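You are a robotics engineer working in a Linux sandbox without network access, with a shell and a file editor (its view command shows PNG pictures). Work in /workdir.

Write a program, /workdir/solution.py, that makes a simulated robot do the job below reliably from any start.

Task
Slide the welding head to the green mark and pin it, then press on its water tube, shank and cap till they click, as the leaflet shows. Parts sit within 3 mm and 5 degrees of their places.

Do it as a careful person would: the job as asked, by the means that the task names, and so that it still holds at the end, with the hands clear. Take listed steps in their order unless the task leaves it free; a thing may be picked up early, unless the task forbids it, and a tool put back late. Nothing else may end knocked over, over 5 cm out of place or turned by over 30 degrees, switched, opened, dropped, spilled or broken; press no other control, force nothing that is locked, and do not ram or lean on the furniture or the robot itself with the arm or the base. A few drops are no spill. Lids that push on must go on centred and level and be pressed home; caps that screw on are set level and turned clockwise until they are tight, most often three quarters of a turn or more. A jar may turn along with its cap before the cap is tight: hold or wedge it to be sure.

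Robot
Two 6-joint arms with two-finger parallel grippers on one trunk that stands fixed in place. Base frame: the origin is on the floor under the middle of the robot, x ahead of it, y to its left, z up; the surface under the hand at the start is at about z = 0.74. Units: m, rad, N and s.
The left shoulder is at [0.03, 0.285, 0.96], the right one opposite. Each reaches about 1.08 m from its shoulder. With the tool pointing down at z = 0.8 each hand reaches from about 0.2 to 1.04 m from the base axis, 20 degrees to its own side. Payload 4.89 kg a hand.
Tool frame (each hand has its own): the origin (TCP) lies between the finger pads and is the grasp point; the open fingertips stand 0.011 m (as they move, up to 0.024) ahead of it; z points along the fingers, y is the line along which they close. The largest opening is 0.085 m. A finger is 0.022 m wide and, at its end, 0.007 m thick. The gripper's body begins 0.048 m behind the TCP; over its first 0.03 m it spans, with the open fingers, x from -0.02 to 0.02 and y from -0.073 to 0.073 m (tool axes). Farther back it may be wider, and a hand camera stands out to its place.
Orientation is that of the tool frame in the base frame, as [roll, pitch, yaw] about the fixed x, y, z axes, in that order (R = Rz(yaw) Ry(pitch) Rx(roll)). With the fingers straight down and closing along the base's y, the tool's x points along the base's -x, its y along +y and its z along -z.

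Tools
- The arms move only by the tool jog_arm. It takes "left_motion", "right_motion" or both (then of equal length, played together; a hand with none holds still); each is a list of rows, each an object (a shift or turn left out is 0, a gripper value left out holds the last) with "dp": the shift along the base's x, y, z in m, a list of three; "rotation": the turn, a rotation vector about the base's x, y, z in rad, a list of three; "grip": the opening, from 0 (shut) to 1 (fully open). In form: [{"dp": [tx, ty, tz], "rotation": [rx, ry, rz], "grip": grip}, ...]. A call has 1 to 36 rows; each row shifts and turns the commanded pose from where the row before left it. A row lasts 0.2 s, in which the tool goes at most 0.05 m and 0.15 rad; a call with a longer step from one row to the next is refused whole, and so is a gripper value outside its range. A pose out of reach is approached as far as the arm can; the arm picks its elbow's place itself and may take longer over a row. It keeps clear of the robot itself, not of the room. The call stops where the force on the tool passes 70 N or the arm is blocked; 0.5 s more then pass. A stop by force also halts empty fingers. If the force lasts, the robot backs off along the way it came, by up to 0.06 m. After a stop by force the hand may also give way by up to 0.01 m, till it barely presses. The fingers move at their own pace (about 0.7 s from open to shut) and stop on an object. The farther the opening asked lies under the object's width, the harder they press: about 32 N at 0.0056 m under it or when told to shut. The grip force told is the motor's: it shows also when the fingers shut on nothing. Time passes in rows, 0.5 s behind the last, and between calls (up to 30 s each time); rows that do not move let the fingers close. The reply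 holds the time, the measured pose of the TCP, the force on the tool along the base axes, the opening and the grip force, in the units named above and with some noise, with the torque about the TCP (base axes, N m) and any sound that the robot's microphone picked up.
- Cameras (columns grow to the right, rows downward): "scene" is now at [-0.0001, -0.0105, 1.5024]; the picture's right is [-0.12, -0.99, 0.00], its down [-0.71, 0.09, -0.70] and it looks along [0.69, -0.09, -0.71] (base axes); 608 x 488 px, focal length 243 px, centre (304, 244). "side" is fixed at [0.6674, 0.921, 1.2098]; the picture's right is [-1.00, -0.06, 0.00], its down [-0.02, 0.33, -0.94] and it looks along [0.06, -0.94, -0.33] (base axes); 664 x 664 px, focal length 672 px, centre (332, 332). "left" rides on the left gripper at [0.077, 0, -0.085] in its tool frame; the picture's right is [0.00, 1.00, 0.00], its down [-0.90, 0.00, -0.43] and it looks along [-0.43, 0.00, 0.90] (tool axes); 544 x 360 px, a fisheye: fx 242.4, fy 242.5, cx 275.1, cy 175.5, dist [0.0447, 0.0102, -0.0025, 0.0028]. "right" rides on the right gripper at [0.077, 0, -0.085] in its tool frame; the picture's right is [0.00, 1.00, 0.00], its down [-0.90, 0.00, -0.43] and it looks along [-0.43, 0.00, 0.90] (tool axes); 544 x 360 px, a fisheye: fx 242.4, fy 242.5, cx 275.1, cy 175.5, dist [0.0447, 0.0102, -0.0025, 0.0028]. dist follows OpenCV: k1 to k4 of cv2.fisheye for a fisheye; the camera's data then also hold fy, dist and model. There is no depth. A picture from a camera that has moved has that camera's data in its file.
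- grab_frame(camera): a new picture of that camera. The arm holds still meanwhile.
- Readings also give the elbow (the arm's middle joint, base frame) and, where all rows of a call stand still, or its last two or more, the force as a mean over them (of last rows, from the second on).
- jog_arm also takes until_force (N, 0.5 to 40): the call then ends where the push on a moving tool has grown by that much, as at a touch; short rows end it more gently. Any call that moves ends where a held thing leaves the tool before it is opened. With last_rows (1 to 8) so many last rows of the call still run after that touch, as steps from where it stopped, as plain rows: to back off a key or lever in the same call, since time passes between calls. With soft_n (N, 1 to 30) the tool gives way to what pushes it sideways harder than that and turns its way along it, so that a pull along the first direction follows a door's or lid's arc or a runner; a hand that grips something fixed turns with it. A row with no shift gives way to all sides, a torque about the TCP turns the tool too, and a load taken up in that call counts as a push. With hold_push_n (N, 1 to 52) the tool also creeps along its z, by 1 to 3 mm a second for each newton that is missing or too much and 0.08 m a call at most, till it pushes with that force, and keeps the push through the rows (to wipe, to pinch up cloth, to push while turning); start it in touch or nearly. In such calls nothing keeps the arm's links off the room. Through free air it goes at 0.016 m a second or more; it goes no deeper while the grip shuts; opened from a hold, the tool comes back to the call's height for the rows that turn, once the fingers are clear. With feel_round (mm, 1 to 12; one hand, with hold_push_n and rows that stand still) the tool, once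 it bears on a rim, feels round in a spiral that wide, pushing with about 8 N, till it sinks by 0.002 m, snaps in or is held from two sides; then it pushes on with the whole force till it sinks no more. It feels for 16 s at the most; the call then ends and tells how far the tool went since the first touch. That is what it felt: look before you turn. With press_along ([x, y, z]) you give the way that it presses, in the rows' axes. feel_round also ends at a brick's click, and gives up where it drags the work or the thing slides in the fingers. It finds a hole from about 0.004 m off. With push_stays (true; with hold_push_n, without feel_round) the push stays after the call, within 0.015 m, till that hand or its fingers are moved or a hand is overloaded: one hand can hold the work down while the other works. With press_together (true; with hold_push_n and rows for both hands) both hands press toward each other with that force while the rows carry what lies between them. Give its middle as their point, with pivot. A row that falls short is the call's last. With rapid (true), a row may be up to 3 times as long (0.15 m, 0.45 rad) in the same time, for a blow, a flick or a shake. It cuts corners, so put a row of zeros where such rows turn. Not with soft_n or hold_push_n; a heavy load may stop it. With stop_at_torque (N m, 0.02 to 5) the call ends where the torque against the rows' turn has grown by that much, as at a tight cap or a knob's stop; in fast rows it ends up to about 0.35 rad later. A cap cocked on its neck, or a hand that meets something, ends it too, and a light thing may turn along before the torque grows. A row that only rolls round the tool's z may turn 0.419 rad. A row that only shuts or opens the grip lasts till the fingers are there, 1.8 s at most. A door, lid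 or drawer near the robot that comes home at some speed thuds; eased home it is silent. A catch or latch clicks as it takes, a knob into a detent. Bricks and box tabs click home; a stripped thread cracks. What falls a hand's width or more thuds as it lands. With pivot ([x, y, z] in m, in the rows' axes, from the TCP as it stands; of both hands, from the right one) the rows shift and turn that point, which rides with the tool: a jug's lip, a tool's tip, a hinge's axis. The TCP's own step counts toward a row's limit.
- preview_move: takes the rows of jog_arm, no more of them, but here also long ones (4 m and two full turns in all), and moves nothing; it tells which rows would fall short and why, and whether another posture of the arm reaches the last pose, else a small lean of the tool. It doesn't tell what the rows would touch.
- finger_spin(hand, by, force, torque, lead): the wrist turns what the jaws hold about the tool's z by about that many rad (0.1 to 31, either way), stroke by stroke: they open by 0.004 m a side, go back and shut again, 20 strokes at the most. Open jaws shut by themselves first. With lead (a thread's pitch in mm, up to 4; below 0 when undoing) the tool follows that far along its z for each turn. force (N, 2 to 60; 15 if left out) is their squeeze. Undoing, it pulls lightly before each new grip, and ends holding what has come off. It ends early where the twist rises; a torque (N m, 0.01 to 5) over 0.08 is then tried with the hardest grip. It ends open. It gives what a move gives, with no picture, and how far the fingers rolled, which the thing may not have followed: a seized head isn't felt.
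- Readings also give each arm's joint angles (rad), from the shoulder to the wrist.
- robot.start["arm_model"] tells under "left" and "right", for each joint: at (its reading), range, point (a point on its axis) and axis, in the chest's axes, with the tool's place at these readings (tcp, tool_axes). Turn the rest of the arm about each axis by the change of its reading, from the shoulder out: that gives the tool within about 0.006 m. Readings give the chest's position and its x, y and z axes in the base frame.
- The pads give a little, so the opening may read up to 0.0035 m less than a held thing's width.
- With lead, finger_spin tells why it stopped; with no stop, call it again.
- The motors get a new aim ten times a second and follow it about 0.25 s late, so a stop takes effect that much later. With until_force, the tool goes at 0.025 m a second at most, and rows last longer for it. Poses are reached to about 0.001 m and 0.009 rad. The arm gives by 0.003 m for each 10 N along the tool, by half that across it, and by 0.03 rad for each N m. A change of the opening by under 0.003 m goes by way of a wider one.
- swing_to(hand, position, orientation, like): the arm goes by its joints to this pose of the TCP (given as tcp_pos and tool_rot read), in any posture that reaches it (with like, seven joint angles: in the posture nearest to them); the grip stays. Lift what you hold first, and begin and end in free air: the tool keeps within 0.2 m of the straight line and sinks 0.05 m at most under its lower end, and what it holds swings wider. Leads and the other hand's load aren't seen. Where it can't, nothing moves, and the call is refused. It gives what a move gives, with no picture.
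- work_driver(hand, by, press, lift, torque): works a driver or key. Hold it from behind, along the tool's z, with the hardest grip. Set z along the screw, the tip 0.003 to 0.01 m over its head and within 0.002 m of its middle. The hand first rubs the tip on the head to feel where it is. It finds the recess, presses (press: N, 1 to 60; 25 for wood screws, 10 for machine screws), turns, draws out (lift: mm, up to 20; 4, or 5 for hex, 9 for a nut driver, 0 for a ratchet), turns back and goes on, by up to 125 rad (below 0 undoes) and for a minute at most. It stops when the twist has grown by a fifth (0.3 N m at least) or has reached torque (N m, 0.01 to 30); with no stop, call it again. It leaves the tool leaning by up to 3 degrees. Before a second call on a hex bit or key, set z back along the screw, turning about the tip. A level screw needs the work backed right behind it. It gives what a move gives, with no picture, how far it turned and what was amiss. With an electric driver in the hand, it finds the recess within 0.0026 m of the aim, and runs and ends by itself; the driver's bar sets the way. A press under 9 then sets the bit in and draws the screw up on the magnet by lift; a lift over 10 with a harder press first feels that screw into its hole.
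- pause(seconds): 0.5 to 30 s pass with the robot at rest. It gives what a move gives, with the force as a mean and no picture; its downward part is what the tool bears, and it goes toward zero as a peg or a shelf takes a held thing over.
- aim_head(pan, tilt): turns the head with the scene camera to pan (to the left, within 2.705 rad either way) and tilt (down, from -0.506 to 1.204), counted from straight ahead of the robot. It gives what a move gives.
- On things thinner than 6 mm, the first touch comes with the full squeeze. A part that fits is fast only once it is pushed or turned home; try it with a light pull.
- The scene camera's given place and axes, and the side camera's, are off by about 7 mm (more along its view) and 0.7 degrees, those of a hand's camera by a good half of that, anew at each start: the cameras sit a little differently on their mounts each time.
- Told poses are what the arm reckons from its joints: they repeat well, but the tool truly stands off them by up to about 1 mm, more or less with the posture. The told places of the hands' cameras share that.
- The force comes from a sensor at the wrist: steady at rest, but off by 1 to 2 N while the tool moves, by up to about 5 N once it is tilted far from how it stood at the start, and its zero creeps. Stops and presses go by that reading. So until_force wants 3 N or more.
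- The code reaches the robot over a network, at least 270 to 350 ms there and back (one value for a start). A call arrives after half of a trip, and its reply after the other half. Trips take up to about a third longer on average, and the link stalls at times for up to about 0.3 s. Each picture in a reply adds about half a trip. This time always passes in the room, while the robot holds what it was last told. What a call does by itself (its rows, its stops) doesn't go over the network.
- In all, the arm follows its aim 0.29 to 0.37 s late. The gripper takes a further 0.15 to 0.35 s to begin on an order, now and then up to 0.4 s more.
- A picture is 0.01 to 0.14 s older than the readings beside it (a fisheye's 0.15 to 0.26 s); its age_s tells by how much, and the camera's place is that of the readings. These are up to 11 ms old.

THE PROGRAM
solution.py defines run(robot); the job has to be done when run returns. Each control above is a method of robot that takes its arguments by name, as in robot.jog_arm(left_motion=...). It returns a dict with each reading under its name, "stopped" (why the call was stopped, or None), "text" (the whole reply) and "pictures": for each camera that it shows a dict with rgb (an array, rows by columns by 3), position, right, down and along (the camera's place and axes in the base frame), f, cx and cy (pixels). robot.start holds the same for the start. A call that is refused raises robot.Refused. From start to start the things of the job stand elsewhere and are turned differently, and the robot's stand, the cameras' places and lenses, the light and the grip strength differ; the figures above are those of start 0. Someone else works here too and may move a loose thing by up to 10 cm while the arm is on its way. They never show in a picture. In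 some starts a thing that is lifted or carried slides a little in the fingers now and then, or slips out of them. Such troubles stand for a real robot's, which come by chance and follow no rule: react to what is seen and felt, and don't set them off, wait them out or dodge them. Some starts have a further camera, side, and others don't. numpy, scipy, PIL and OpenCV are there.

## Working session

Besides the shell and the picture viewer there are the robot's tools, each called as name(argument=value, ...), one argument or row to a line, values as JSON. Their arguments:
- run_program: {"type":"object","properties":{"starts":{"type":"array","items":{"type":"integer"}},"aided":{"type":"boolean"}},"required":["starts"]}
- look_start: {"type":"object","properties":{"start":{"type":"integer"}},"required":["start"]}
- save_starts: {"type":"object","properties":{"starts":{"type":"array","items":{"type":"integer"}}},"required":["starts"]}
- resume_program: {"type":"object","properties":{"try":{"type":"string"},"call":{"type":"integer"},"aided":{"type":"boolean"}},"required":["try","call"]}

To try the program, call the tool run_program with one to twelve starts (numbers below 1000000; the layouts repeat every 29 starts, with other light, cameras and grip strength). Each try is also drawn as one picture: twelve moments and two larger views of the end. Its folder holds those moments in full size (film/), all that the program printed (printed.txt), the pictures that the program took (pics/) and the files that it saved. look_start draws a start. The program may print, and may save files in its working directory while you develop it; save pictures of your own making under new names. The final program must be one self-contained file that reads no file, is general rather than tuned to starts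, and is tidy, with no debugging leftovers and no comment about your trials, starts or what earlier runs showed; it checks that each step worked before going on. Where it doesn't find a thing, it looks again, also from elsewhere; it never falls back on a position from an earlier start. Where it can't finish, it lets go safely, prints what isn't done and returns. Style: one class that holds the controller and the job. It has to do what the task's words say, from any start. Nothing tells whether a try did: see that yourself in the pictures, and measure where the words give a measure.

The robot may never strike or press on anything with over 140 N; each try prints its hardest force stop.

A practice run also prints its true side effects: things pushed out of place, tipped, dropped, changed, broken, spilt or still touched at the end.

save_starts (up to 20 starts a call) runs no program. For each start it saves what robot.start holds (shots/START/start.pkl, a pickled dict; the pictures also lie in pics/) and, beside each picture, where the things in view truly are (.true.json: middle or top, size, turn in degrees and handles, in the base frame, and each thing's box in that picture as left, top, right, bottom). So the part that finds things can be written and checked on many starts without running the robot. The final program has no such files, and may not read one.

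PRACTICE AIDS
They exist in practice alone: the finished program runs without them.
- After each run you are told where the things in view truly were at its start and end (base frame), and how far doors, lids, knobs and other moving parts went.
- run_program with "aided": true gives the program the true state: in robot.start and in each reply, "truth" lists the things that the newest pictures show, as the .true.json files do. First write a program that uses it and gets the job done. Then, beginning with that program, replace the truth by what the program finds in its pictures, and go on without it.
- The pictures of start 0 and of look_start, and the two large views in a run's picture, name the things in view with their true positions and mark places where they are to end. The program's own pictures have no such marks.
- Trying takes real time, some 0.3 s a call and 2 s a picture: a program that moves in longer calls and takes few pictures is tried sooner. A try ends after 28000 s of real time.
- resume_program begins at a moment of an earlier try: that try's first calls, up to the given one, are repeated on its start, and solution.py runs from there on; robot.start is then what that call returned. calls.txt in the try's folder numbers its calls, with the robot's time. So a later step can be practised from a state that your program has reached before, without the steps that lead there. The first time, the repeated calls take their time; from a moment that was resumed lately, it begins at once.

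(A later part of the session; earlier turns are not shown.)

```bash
            flat = flat / radius * np.tan(min(angle, 1.5))
        ray = np.r_[flat, 1] @ view.axes
        return view.eye + ray * (height - view.eye[2]) / ray[2] if ray[2] < -0.05 else None

    @staticmethod
    def sample(image, pixels):
        """Values between the pixels; 0 outside the picture."""
        flat = pixels.reshape(-1, 2).astype(np.float32)
        padded = np.vstack([flat, np.zeros((-len(flat) % 1024 or 1024, 2), np.float32)]).reshape(-1, 1024, 2)
        values = cv2.remap(image, padded, None, cv2.INTER_LINEAR, borderMode=cv2.BORDER_CONSTANT)
        return values.reshape(-1, *image.shape[2:])[:len(flat)].reshape(pixels.shape[:-1] + image.shape[2:])

    @staticmethod
    def blobs(mask, least):
        """Centres of the mask's patches, the largest first."""
        _, _, stats, centres = cv2.connectedComponentsWithStats(mask.astype(np.uint8))
        areas = stats[1:, cv2.CC_STAT_AREA]
        return [centres[1 + index] for index in np.argsort(-areas) if areas[index] >= least]

    def edges(self, view, pixels, normals, window, inside=None):
        """The strongest edge across each pixel along its normal: (shift in pixels, strength)."""
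        steps = np.arange(-window - 0.5, window + 0.51, 0.5)
        line = pixels[:, None] + normals[:, None] * steps[:, None]
        across = normals[:, None]
        change = self.sample(view.rgb, line + 0.75 * across) - self.sample(view.rgb, line - 0.75 * across)
        if inside is None:
            slope = vote = np.maximum(change.sum(axis=2), 0) / np.sqrt(3)
        else:
            slope = np.linalg.norm(change, axis=2)
            vote = slope * (0.2 + inside(line - 1.5 * across)) * (1.2 - inside(line + 1.5 * across))
        vote = vote * np.exp(-0.5 * (steps / (window + 1)) ** 2)
        rows = np.arange(len(pixels))
        best = vote[:, 1:-1].argmax(axis=1) + 1
        for _ in range(2):
            best = np.clip(best + np.argmax([slope[rows, best + k] for k in (-1, 0, 1)], axis=0) - 1, 1, len(steps) - 2)
        before, peak, after = (slope[rows, best + k] for k in (-1, 0, 1))
        shift = steps[best] + 0.25 * (after - before) / np.maximum(2 * peak - before - after, 1e-3)
        return shift, np.where(peak >= np.maximum(before, after), peak, 0)

    # ---------------------------------------------------------------- slide, holder and leaflet

    def match(self, views, groups, frames):
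        """How well coloured points (points in mm, colour) fit the views when set at each frame."""
        cos, sin = np.cos(frames[:, 3:]), np.sin(frames[:, 3:])
        scores = []
        for points, colour in groups:
            x, y, z = points.T * MM
            world = frames[:, None, :3] + np.stack([cos * x - sin * y, sin * x + cos * y, 0 * cos + z], axis=2)
            hits = seen = 0
            for view in views:
                pixels = self.project(view, world)
                hits = hits + self.sample(view.maps[colour] * view.free, pixels).sum(axis=1)
                seen = seen + self.sample(view.free, pixels).sum(axis=1)
            scores.append(hits / np.maximum(seen, 0.7 * len(points)))
        return np.mean(scores, axis=0)

    def best_frame(self, views, groups, guess, shift, turn, steps):
        """Searches on ever finer grids round a guess; returns (score, frame)."""
        shift_steps, turn_steps = steps
        for _ in range(5):
            along = np.linspace(-shift, shift, 2 * shift_steps + 1)
            frames = guess + self.grid(along, along, [0], np.linspace(-turn, turn, 2 * turn_steps + 1))
            scores = np.concatenate([self.match(views, groups, frames[first:first + 3000])
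                                     for first in range(0, len(frames), 3000)])
            guess = frames[scores > scores.max() - 1e-4].mean(axis=0) if shift < 0.02 else frames[scores.argmax()]
            shift, turn, shift_steps, turn_steps = 1.2 * shift / shift_steps, 1.2 * turn / turn_steps, 3, 3
        return scores.max(), guess

    def slide_groups(self, offset):
        ride = np.array([0, offset / MM, 0])
        ring = np.array([(16 * np.cos(a), 16 * np.sin(a), 81) for a in np.arange(8) * np.pi / 4])
        return [(np.vstack([self.grid([-33], range(-30, 31, 15), [39]), self.grid(range(-5, 36, 10), [-53, -40], [39])])
                 + ride, "blue"),
                (np.vstack([ring, self.grid([-6, 6], [30, 42, 54], [76])]) + ride, "warm"),
                (self.grid([48], [-9, 9], range(90, 150, 14)), "warm"),
                (np.vstack([self.grid([-62], range(-100, 250, 30), [8]), self.grid(range(-45, 46, 15), [-123], [8])]),
                 "pale"),
                (np.vstack([self.grid([-76], range(-120, 261, 38), [0]), self.grid(range(-60, 61, 20), [-141], [0])]),
                 "bench"),
                (np.vstack([self.grid([-6, 6], [119, 131], [142]), self.grid([-28, 28], [102, 150], [108])]) + ride,
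                 "dark")]

    def spot_slide(self, view):
        """Finds the slide by its colours in one view; returns (score, frame, carriage offset)."""
        best = (0, None, None)
        for pixel in self.blobs(view.maps["blue"] * view.free > 0.6, 25)[:8]:
            point = self.on_level(view, pixel, self.BENCH_Z + 0.04)
            if point is not None and 0.25 < point[0] < 1.25 and abs(point[1]) < 0.65:
                guess = np.array([point[0], point[1] - 0.04, self.BENCH_Z, 0])
                score, frame = self.best_frame([view], self.slide_groups(self.offset), guess, 0.09, 40 * DEG, (9, 5))
                best = max(best, (score, frame, self.offset), key=lambda found: found[0])
        if best[1] is not None:
            for offset in np.arange(-0.03, 0.081, 0.01):
                score, frame = self.best_frame([view], self.slide_groups(offset), best[1], 0.03, 4 * DEG, (5, 2))
                best = max(best, (score - 0.01, frame, offset), key=lambda found: found[0])
        return best

    def screw_points(self, slide, offset):
        return self.place(slide, self.SCREWS[:, :3] + np.outer(self.SCREWS[:, 4], [0, offset / MM, 0]))

    def spot_screws(self, view, window):
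        """Notes in the view the pixel of each dark screw head that shows within the window of its expected place."""
        circle = np.array([(np.cos(a), np.sin(a), 0) for a in np.arange(20) * np.pi / 10])
        shifts = self.grid(*[np.arange(-window, window + 0.1, 0.5)] * 2)
        grey, solids = view.rgb.mean(axis=2), self.obstacles()
        view.screws = {}
        for index, (centre, radius) in enumerate(zip(self.screw_points(self.slide, self.offset), self.SCREWS[:, 3])):
            pixel = self.project(view, centre)
            rim = self.project(view, centre + circle * radius * MM) - pixel
            if np.linalg.norm(rim, axis=1).min() < 1.6 or not self.in_sight(view.eye, centre, solids):
                continue
            inner, outer = (self.sample(grey, pixel + shifts[:, None] + rim * size) for size in (0.65, 1.45))
            scores = outer.mean(axis=1) - inner.mean(axis=1) - outer.std(axis=1) - inner.std(axis=1)
            found = pixel + shifts[scores.argmax()]
            if scores.max() < 20 or self.sample(view.free, found + 1.5 * rim).min() < 0.9:
                continue
            tangent = np.roll(rim, -1, axis=0) - np.roll(rim, 1, axis=0)
            normals = self.unit(tangent[:, ::-1] * [1, -1])
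            normals *= np.sign((normals * rim).sum())
            shift, strength = self.edges(view, found + rim, normals, 1.5)
            good = strength > 15
            if good.sum() >= 16:
                system = np.column_stack([normals, np.ones(len(rim))])[good]
                change = np.linalg.lstsq(system, shift[good], rcond=None)[0]
                if np.std(system @ change - shift[good]) < 0.35 and abs(change[2]) < 0.9:
                    view.screws[index] = found + change[:2]

    def fit_slide(self, views, calibrate):
        """Fits the slide and its carriage to the noted screws, and with calibrate the camera's seat on the hand too."""
        start = np.r_[np.zeros(6) if calibrate else self.mount, self.slide, self.offset]
        if calibrate:
            start[8] = self.BENCH_Z
            spread = np.r_[[4 * MM] * 3, [0.4 * DEG] * 3, 0.05, 0.05, 0.6 * MM, 5 * DEG, 0.02]
        else:
            spread = np.r_[[1e-6] * 6, 1.5 * MM, 1.5 * MM, 0.4 * MM, 0.05 * DEG, 0.02]

        def misses(change):
            values = start + change * spread
            points, errors = self.screw_points(values[6:10], values[10]), []
            for view in views:
                self.aim(view, values[:6])
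                errors += [self.project(view, points[index]) - pixel for index, pixel in view.screws.items()]
            return np.ravel(errors)

        def cost(change):
            errors = misses(change) / 0.3
            return np.r_[errors / (1 + (errors / 2) ** 2) ** 0.25, change]

        change = least_squares(cost, np.zeros(len(start)), x_scale="jac").x
        values, errors = start + change * spread, misses(change)
        self.mount, self.slide, self.offset = values[:6], values[6:10], values[10]
        return np.median(np.abs(errors)) if len(errors) else np.inf

    def spot_mark(self, views):
        """Where the green mark lies along the slide, or None."""
        patch = self.grid(np.arange(-8, 8.1, 0.5), np.arange(-40, 40.1, 0.5), [0])
        found = []
        for view in views:
            pixels = self.project(view, self.place(self.slide, patch + self.MARK))
            weights = self.sample(view.maps["mark"] * view.free, pixels)
            if weights.sum() > 120:
                found.append(weights @ patch[:, 1] / weights.sum() * MM)
        return np.median(found) if found else None

    def spot_holder(self, views, guess, shift):
        length, width, height = self.HOLDER
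        top = np.vstack([self.grid(np.linspace(4 - length, length - 4, 9), [4 - width, width - 4], [height]),
                         self.grid([4 - length, length - 4], [-10, 10], [height])])
        around = np.vstack([self.grid(np.linspace(-length, length, 7), [-width - 6, width + 6], [height]),
                            self.grid([-length - 6, length + 6], [-20, 0, 20], [height])])
        beyond = around * [1.12, 1.35, 0.4]
        groups = [(top, "grey"), (top, "grey"), (around, "bench"), (beyond, "bench")]
        return self.best_frame(views, groups, np.r_[guess[:2], self.bench, 0], shift, 80 * DEG, (int(shift / 0.012), 4))

    def spot_leaflet(self, views):
        half = self.LEAFLET_WIDTH / 2
        rise = np.array([np.sin(self.LEAFLET_LEAN), 0, np.cos(self.LEAFLET_LEAN)])

        def face(across, up):
            return np.array([rise * h + [0, y, 0] for y in across for h in up])

        across = np.linspace(10 - half, half - 10, 12)
        groups = [(face(across, [7]), "pale"), (face([7 - half, half - 7], range(10, 130, 20)), "pale"),
                  (face(across[1:-1], [50, 110]), "pale"), (face(across, [-12]), "bench"),
                  (face([-half - 14, half + 14], range(0, 100, 20)), "bench")]
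        guess = np.r_[self.place(self.slide, [220, 200, 0]), self.slide[3]]
        return self.best_frame(views, groups, guess, 0.18, 30 * DEG, (12, 6))

    # ---------------------------------------------------------------- parts in pictures

    def limb(self, name, foot, axis, eye, spacing=2.0):
        """The part's outline as seen from the eye: points, outward normals and their colours."""
        outline = self.PARTS[name].outline
        height, radius = np.array([row[:2] for row in outline], float).T * MM
        level = (eye - foot) @ axis
        toward = eye - foot - level * axis
        distance = np.linalg.norm(toward) + 1e-9
        basis = np.array([toward / distance, np.cross(axis, toward / distance), axis])
        local_eye = np.array([distance, 0, level])
        outward, upward = self.unit(np.column_stack([np.diff(height), -np.diff(radius)])).T
        points, normals, colours = [], [], []
        for k in range(len(outline) - 1):
            cos = (outward[k] * radius[k] - upward[k] * (level - height[k])) / (outward[k] * distance + 1e-12)
            if abs(cos) < 1:
                count = max(1, int((height[k + 1] - height[k]) / (spacing * MM)))
                for share, sin in product((np.arange(count) + 0.5) / count, np.sqrt(1 - cos ** 2) * np.array([-1, 1])):
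                    r, h = (values[k] + share * (values[k + 1] - values[k]) for values in (radius, height))
                    points.append((r * cos, r * sin, h))
                    normals.append((outward[k] * cos, outward[k] * sin, upward[k]))
                    colours.append(outline[k][2])
            if k > 0 and outward[k - 1] * upward[k] > upward[k - 1] * outward[k]:
                count = max(8, int(2 * np.pi * radius[k] / (spacing * MM)))
                angles = (np.arange(count) + 0.5) * 2 * np.pi / count
                radial = np.column_stack([np.cos(angles), np.sin(angles), 0 * angles])
                ring = radial * radius[k] + UP * height[k]
                faces = [radial * outward[j] + UP * upward[j] for j in (k - 1, k)]
                lower, upper = ((face * (local_eye - ring)).sum(axis=1) for face in faces)
                rim = lower * upper < 0
                points += list(ring[rim])
                normals += list(self.unit(faces[0] * np.abs(upper)[:, None] + faces[1] * np.abs(lower)[:, None])[rim])
                colours += [outline[k][2]] * rim.sum()
        points, normals = np.array(points), np.array(normals)
        beside = points + 0.8 * MM * normals
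        ray = beside[:, None] + self.unit(local_eye - beside)[:, None] * np.arange(-0.08, 0.08, 0.002)[:, None]
        solid = np.interp(ray[..., 2], height[1:-1], radius[1:-1], left=-1, right=-1)
        bare = ~(np.hypot(ray[..., 0], ray[..., 1]) < solid).any(axis=1)
        return foot + points[bare] @ basis, normals[bare] @ basis, np.array(colours)[bare]

    def colour_at(self, view, colours, pixels):
        values = np.zeros(pixels.shape[:-1], np.float32)
        for colour in set(colours):
            values[colours == colour] = self.sample(view.maps[colour], pixels[colours == colour])
        return values

    def open_to_view(self, view):
        """Where a loose part can be told apart: off the gripper and off the slide's own warm colours."""
        mask = view.free.copy()
        corners = self.grid([-1, 0, 1], [-1, 0, 1], np.linspace(-1, 1, 5))
        for centre, axes, half, is_round in self.slide_solids(["post", "socket", "arm", "hoses", "housing"]) \
                + self.fitted_solids():
            local = corners.copy()
            if is_round:
                local[:, :2] = 1.08 * self.unit(local[:, :2])
            pixels = self.project(view, centre + (local * (half + 1.5 * MM)) @ axes.T)
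            cv2.fillConvexPoly(mask, cv2.convexHull(np.round(pixels).astype(np.int32)), 0)
        return mask

    def likeness(self, name, foot, axis, views, masks, shifts=np.zeros((1, 3))):
        """For each shift of the pose, how well the part's outline parts its colour from the rest, from 0 to 1."""
        hits, seen, most = 0, 0, 0
        for view, mask in zip(views, masks):
            if np.abs(self.project(view, foot) - view.centre).max() > 330:
                continue
            points, normals, colours = self.limb(name, foot, axis, view.eye, 3.0)
            shown = self.above_holder(points, foot, axis)
            points, normals, colours = points[shown, None] + shifts, normals[shown, None], colours[shown]
            gap = min(1.8 * np.linalg.norm(foot - view.eye) / view.focal[0], 2.5 * MM)
            inner, outer = (self.project(view, points + side * gap * normals) for side in (-1, 1.3))
            weight = self.sample(mask, inner) * self.sample(mask, outer) * np.where(colours == "steel", 0.4, 1)[:, None]
            contrast = self.colour_at(view, colours, inner) - self.colour_at(view, colours, outer)
            whole = np.where(colours == "steel", 0.4, 1).sum() + 1e-6
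            hits, seen = hits + (weight * contrast).sum(axis=0) / whole, seen + weight.sum(axis=0) / whole
            most = np.maximum(most, weight.sum(axis=0) / whole)
        return np.zeros(len(shifts)) + hits / np.maximum(seen, 1e-6) * np.minimum(most / 0.75, 1)

    def in_holder(self, foot, axis):
        if self.holder is None or axis[2] < 0.9:
            return False
        local = (foot - self.holder[:3]) @ self.turn(self.holder[3]) / MM
        return abs(local[0]) < self.HOLDER[0] and abs(local[1]) < 16 and local[2] < self.HOLDER[2] - 5

    def above_holder(self, points, foot, axis):
        return points[:, 2] > (self.bench + (self.HOLDER[2] + 4) * MM if self.in_holder(foot, axis) else -np.inf)

    def support(self, point):
        """The height of whatever a part would rest on at this point."""
        tops = [centre[2] + half[2] for centre, axes, half, is_round in self.fixed_solids() if axes[2, 2] > 0.99
                and self.distances(np.r_[point[:2], centre[2]][None], [(centre, axes, half, is_round)])[0] < 0]
        return max([self.bench] + tops)

    def resting_poses(self, name, view, pixel):
        """Ways the part could stand or lie with its coloured middle on the ray through the pixel."""
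        part = self.PARTS[name]
        length, middle = part.outline[-1][0] * MM, part.middle * MM
        lying = max(row[1] for row in part.outline) * MM * (0.9 if name == "shank" else 1)
        stances = [(UP, middle)] + [(-UP, length - middle)] * (name in ("pin", "cap"))
        stances += [(self.direction(heading, 90 * DEG), lying) for heading in np.arange(0, 360, 15) * DEG]
        poses, supports = [], {}
        for level in self.bench + np.array([0, 8, 22, 25, 39.5]) * MM:
            for axis, height in stances:
                point = self.on_level(view, pixel, level + height)
                if point is not None:
                    if (level, height) not in supports:
                        supports[level, height] = [self.support(point + shift) for shift in
                                                   self.grid([-0.006, 0.006], [-0.006, 0.006], [0])]
                    if np.abs(np.array(supports[level, height]) - level).min() < 0.002:
                        poses.append((point - middle * axis, axis))
        floor = self.bench + self.HOLDER_FLOOR * MM
        point = self.on_level(view, pixel, floor + max(middle, (length + 0.019) / 2))
        if point is not None and self.in_holder(np.r_[point[:2], floor], UP):
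            poses.append((np.r_[point[:2], floor], UP))
        return poses

    def spot_part(self, name, views, near=None, radius=0.16):
        """The best pose of a loose part in these views: (likeness, foot, axis), or None."""
        part, masks = self.PARTS[name], [self.open_to_view(view) for view in views]
        if name == "cap" and "shank" in self.loose:
            for view, mask in zip(views, masks):
                points, normals, _ = self.limb("shank", *self.loose["shank"], view.eye)
                hull = cv2.convexHull(np.round(self.project(view, points + 1.5 * MM * normals)).astype(np.int32))
                cv2.fillConvexPoly(mask, hull, 0)
        solids, seeds = self.fixed_solids(), []
        size = part.width * min(part.outline[-1][0], 30) * MM ** 2
        for view, mask in zip(views, masks):
            for pixel in self.blobs(view.maps[part.colour] * mask > 0.4, 6)[:25]:
                point = self.on_level(view, pixel, self.bench + 0.03)
                if point is None or not self.on_bench(point) or np.linalg.norm(point - view.eye) > 0.7:
                    continue
                if near is not None and np.linalg.norm((point - near)[:2]) > radius:
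                    continue
                span = int(1.5 * np.sqrt(size) * view.focal[0] / np.linalg.norm(point - view.eye)) + 1
                column, row = np.round(pixel).astype(int)
                patch = view.maps[part.colour][max(row - span, 0):row + span + 1, max(column - span, 0):column + span + 1]
                if patch.sum() > 0.06 * span ** 2 and self.in_sight(view.eye, point + 0.015 * UP, solids):
                    seeds.append((view, mask, pixel))
        reach = np.linspace(-1, 1, 7) * np.clip(part.outline[-1][0] * 0.15, 4, 9) * MM
        found = []
        for view, mask, pixel in seeds:
            shifts = self.grid(reach, reach, [0])
            for foot, axis in self.resting_poses(name, view, pixel):
                scores = self.likeness(name, foot, axis, [view], [mask], shifts)
                found.append((scores.max() + 0.1 * (axis[2] > 0.9), foot + shifts[scores.argmax()], axis))
        results = []
        for _, foot, axis in sorted(found, key=lambda entry: -entry[0])[:10]:
            shifts = self.grid(reach, reach, [0])
            foot = foot + shifts[self.likeness(name, foot, axis, views, masks, shifts).argmax()]
            foot, axis = self.refine_part(name, foot, axis, views, masks)
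            score = self.likeness(name, foot, axis, views, masks)[0]
            results.append((score + 0.05 * (axis[2] > 0.9), foot, axis))
        best = max(results, key=lambda entry: entry[0], default=None)
        return best if best is not None and best[0] > 0.42 else None

    def on_bench(self, point):
        x, y, _ = (point - self.slide[:3]) @ self.turn(self.slide[3])
        return abs(x) < 0.55 and abs(y) < 0.75 and point[0] > 0.2

    def fit_outline(self, name, pose_of, count, views, masks, windows):
        """Fits a pose, a function of count numbers of unit spread, to the part's edges; returns (pose, share found)."""
        values, share = np.zeros(count + 1), 0.0
        for window in windows:
            foot, axis = pose_of(values)
            marks, total = [], 1e-6
            for view, mask in zip(views, masks):
                points, normals, colours = self.limb(name, foot, axis, view.eye)
                pixels = self.project(view, points)
                across = self.unit(self.project(view, points + 0.5 * MM * normals) - pixels)
                shift, strength = self.edges(view, pixels, across, window,
                                             lambda line: self.colour_at(view, colours, line))
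                usable = (colours != "hex") & self.above_holder(points, foot, axis) & (self.sample(mask, pixels) > 0.9)
                good = usable & (strength > 14)
                total += usable.sum()
                weight = np.minimum(strength / 40, 1) * np.where(colours == "steel", 0.5, 1)
                marks.append((view, (points - foot)[good], (pixels + shift[:, None] * across)[good], across[good],
                              weight[good]))

            def misses(trial):
                new_foot, new_axis = pose_of(trial)
                turn = Rotation.from_rotvec(np.cross(axis, new_axis)).as_matrix()
                return np.concatenate([((self.project(view, new_foot + local @ turn.T) - edge) * across).sum(axis=1)
                                       for view, local, edge, across, _ in marks]) + 0.25 * trial[-1]

            def cost(trial):
                errors = misses(trial) / (0.3 * window)
                return np.r_[errors / (1 + errors ** 2) ** 0.35 * weights * 0.3 * window / 0.6, trial]

            weights = np.concatenate([mark[-1] for mark in marks])
            if len(weights) < 8:
                return pose_of(values), 0.0
            values = least_squares(cost, values, max_nfev=12).x
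            share = (np.abs(misses(values)) < 1).sum() / total
        return pose_of(values), share

    def refine_part(self, name, foot, axis, views, masks, windows=(4, 2.5, 1.5), firm=False):
        """Refines the pose of a resting part; with firm, its height and slope are taken as known."""
        middle = self.PARTS[name].middle * MM
        if abs(axis[2]) > 0.9:
            lean = (2.5 if self.in_holder(foot, axis) and not firm else 0.1) * DEG
            pivot, rise, turns = 0.0, 0.3 * MM, np.array([[1.0, 0, 0], [0, 1, 0]]) * lean
        else:
            slope = self.unit(np.cross(UP, axis)) * (0.3 if firm else 6) * DEG
            pivot, rise, turns = middle, (0.3 if firm else 2) * MM, np.array([UP * 10 * DEG, slope])

        def pose_of(values):
            new_axis = Rotation.from_rotvec(values[3:5] @ turns).apply(axis)
            return foot + pivot * (axis - new_axis) + values[:3] * [5 * MM, 5 * MM, rise], new_axis

        return self.fit_outline(name, pose_of, 5, views, masks, windows)[0]
EOF
cat > dev/t1.py <<'EOF'
import sys,time,pickle,json,numpy as np
from types import SimpleNamespace
from job import *
for s in range(29):
    d=pickle.load(open(f'../shots/{s}/start.pkl','rb'))
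    T={t['name']:t for c in d['pictures'] for t in json.load(open(f'../shots/{s}/pics/000_{c}.true.json'))['things']}
    j=WeldingHeadJob(SimpleNamespace(start=d));O=np.array(T['welding head']['handles'][0])-[0,.175,.128]
    if s==0: print(j.arm,j.camera_place,j.camera_along)
    row=[];t=time.time()
    for c in ('scene','left','right'):
        v=j.view(d['pictures'][c],c);sc,f,o=j.spot_slide(v)
        row.append('%s %.2f %s'%(c,sc,'-' if f is None else '%s %4.1f %2.0f'%(((f[:2]-O[:2])*1000).round(0),f[3]/DEG,o*1000)))
    print(s,' | '.join(row),'%.1fs'%(time.time()-t))
EOF
cd dev && python3 t1.py
```

```text
namespace(base=array([ 0.0601, -0.4199,  0.9602]), upper=np.float64(0.425006963937428), fore=np.float64(0.39202955200911593), sideways=np.float64(0.13404074000000002), wrist=np.float64(0.09994321000000002), hand=np.float64(0.24206277000000004)) [ 0.07759987  0.00046635 -0.08459936] [-4.29100290e-01 -8.13277313e-04  9.03199850e-01]
0 scene 0.90 [-1. -2.]  0.3 50 | left 0.90 [-5. -6.]  1.1 50 | right 0.95 [5. 2.]  1.8 50 0.7s
1 scene 0.93 [-8.  6.] -0.8 50 | left 0.86 [ 4. -8.]  1.7 50 | right 0.84 [-3. -2.] -0.8 50 0.6s
2 scene 0.90 [-16.   5.]  0.1 40 | left 0.92 [ 1. -2.]  1.9 50 | right 0.91 [2. 3.]  1.9 50 0.7s
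3 scene 0.92 [-17.   2.]  0.6 50 | left 0.68 [-1. 12.]  2.1 40 | right 0.73 [ -8. -10.]  0.1 50 0.7s
4 scene 0.88 [-16.   2.]  6.2 50 | left 0.91 [-4. -9.]  1.3 50 | right 0.92 [ 2. -1.]  2.2 40 0.7s
5 scene 0.84 [-6. -7.]  1.5 50 | left 0.81 [-4.  1.]  0.5 50 | right 0.86 [-6. -6.] -0.8 50 0.7s
6 scene 0.93 [-8. -4.] -0.1 50 | left 0.95 [-10.   4.]  0.7 50 | right 0.87 [  3. -11.]  1.1 40 0.7s
7 scene 0.91 [-15.  -1.]  1.0 50 | left 0.85 [-8.  3.] -0.3 50 | right 0.75 [-2. -8.]  0.8 50 0.7s
8 scene 0.89 [ -2. -12.] -0.8 50 | left 0.84 [-3. -5.]  0.7 50 | right 0.93 [-5. -1.]  0.6 50 0.7s
9 scene 0.91 [8. 6.]  1.2 50 | left 0.82 [-13.   4.]  0.7 50 | right 0.83 [-1.  0.]  1.6 40 0.7s
10 scene 0.94 [21. -6.]  1.0 50 | left 0.94 [-4. -6.]  1.2 50 | right 0.79 [-2. -4.]  0.4 40 0.7s
11 scene 0.92 [-15.  -4.]  0.6 50 | left 0.85 [-6. -3.]  0.2 50 | right 0.91 [-4. -2.] -0.7 50 0.6s
12 scene 0.89 [-7. -8.]  0.2 50 | left 0.82 [-10.  -4.]  1.1 50 | right 0.92 [6. 5.]  2.3 50 0.7s
13 scene 0.92 [ -5. -11.] -0.4 50 | left 0.95 [4. 5.] -0.0 50 | right 0.88 [ -8. -15.]  0.6 50 0.7s
14 scene 0.92 [-10.   2.]  1.4 50 | left 0.90 [-12.  -8.]  1.0 50 | right 0.89 [-2. -3.]  1.9 40 0.6s
15 scene 0.91 [-10.  14.]  1.1 50 | left 0.88 [-6. -3.]  0.7 50 | right 0.77 [-5. -6.]  1.1 40 0.6s
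16 scene 0.90 [12. -1.] -0.8 50 | left 0.91 [-18.   3.] -0.2 40 | right 0.80 [-9. -9.]  0.8 40 0.6s
17 scene 0.94 [-6. -2.]  1.1 50 | left 0.87 [-5. -4.]  2.4 50 | right 0.79 [ 3. -7.] -0.3 50 0.7s
18 scene 0.83 [-1. 12.] -0.7 50 | left 0.96 [ -4. -11.]  0.3 50 | right 0.72 [-8. -2.] -0.5 50 0.7s
19 scene 0.91 [-14.  -4.]  1.8 50 | left 0.84 [ 0. -0.]  0.8 50 | right 0.86 [-9.  2.]  0.9 40 0.7s
20 scene 0.95 [12.  7.]  1.4 50 | left 0.85 [ 2. -2.]  1.0 50 | right 0.64 [ 7. -5.]  3.1 40 0.7s
21 scene 0.90 [-10.  -1.] -0.9 50 | left 0.86 [-7. -1.]  0.0 50 | right 0.94 [-2.  3.]  2.0 40 0.7s
22 scene 0.91 [-0. -6.]  2.2 50 | left 0.95 [3. 1.]  1.0 60 | right 0.91 [-0. -5.]  1.6 50 0.6s
23 scene 0.94 [ 6. -0.]  0.0 50 | left 0.91 [-6.  4.]  1.0 50 | right 0.84 [-7. -3.]  0.0 40 0.7s
24 scene 0.88 [-24.  12.]  1.5 50 | left 0.93 [-6. -7.]  2.0 50 | right 0.90 [-13.  -5.]  2.0 40 0.6s
25 scene 0.95 [16.  9.] -0.1 50 | left 0.77 [-4.  9.] -0.7 40 | right 0.86 [ -5. -10.]  1.6 50 0.6s
26 scene 0.91 [-8. -1.]  2.4 50 | left 0.90 [ -9. -11.]  1.2 50 | right 0.88 [-8. -7.]  1.5 40 0.7s
27 scene 0.97 [-11.   6.]  0.5 50 | left 0.79 [-7.  4.]  0.0 50 | right 0.85 [-3. -6.]  2.6 40 0.6s
28 scene 0.93 [-8. -1.]  2.0 50 | left 0.88 [ 3. -6.]  2.4 50 | right 0.88 [ -3. -11.]  0.4 40 0.7s
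```

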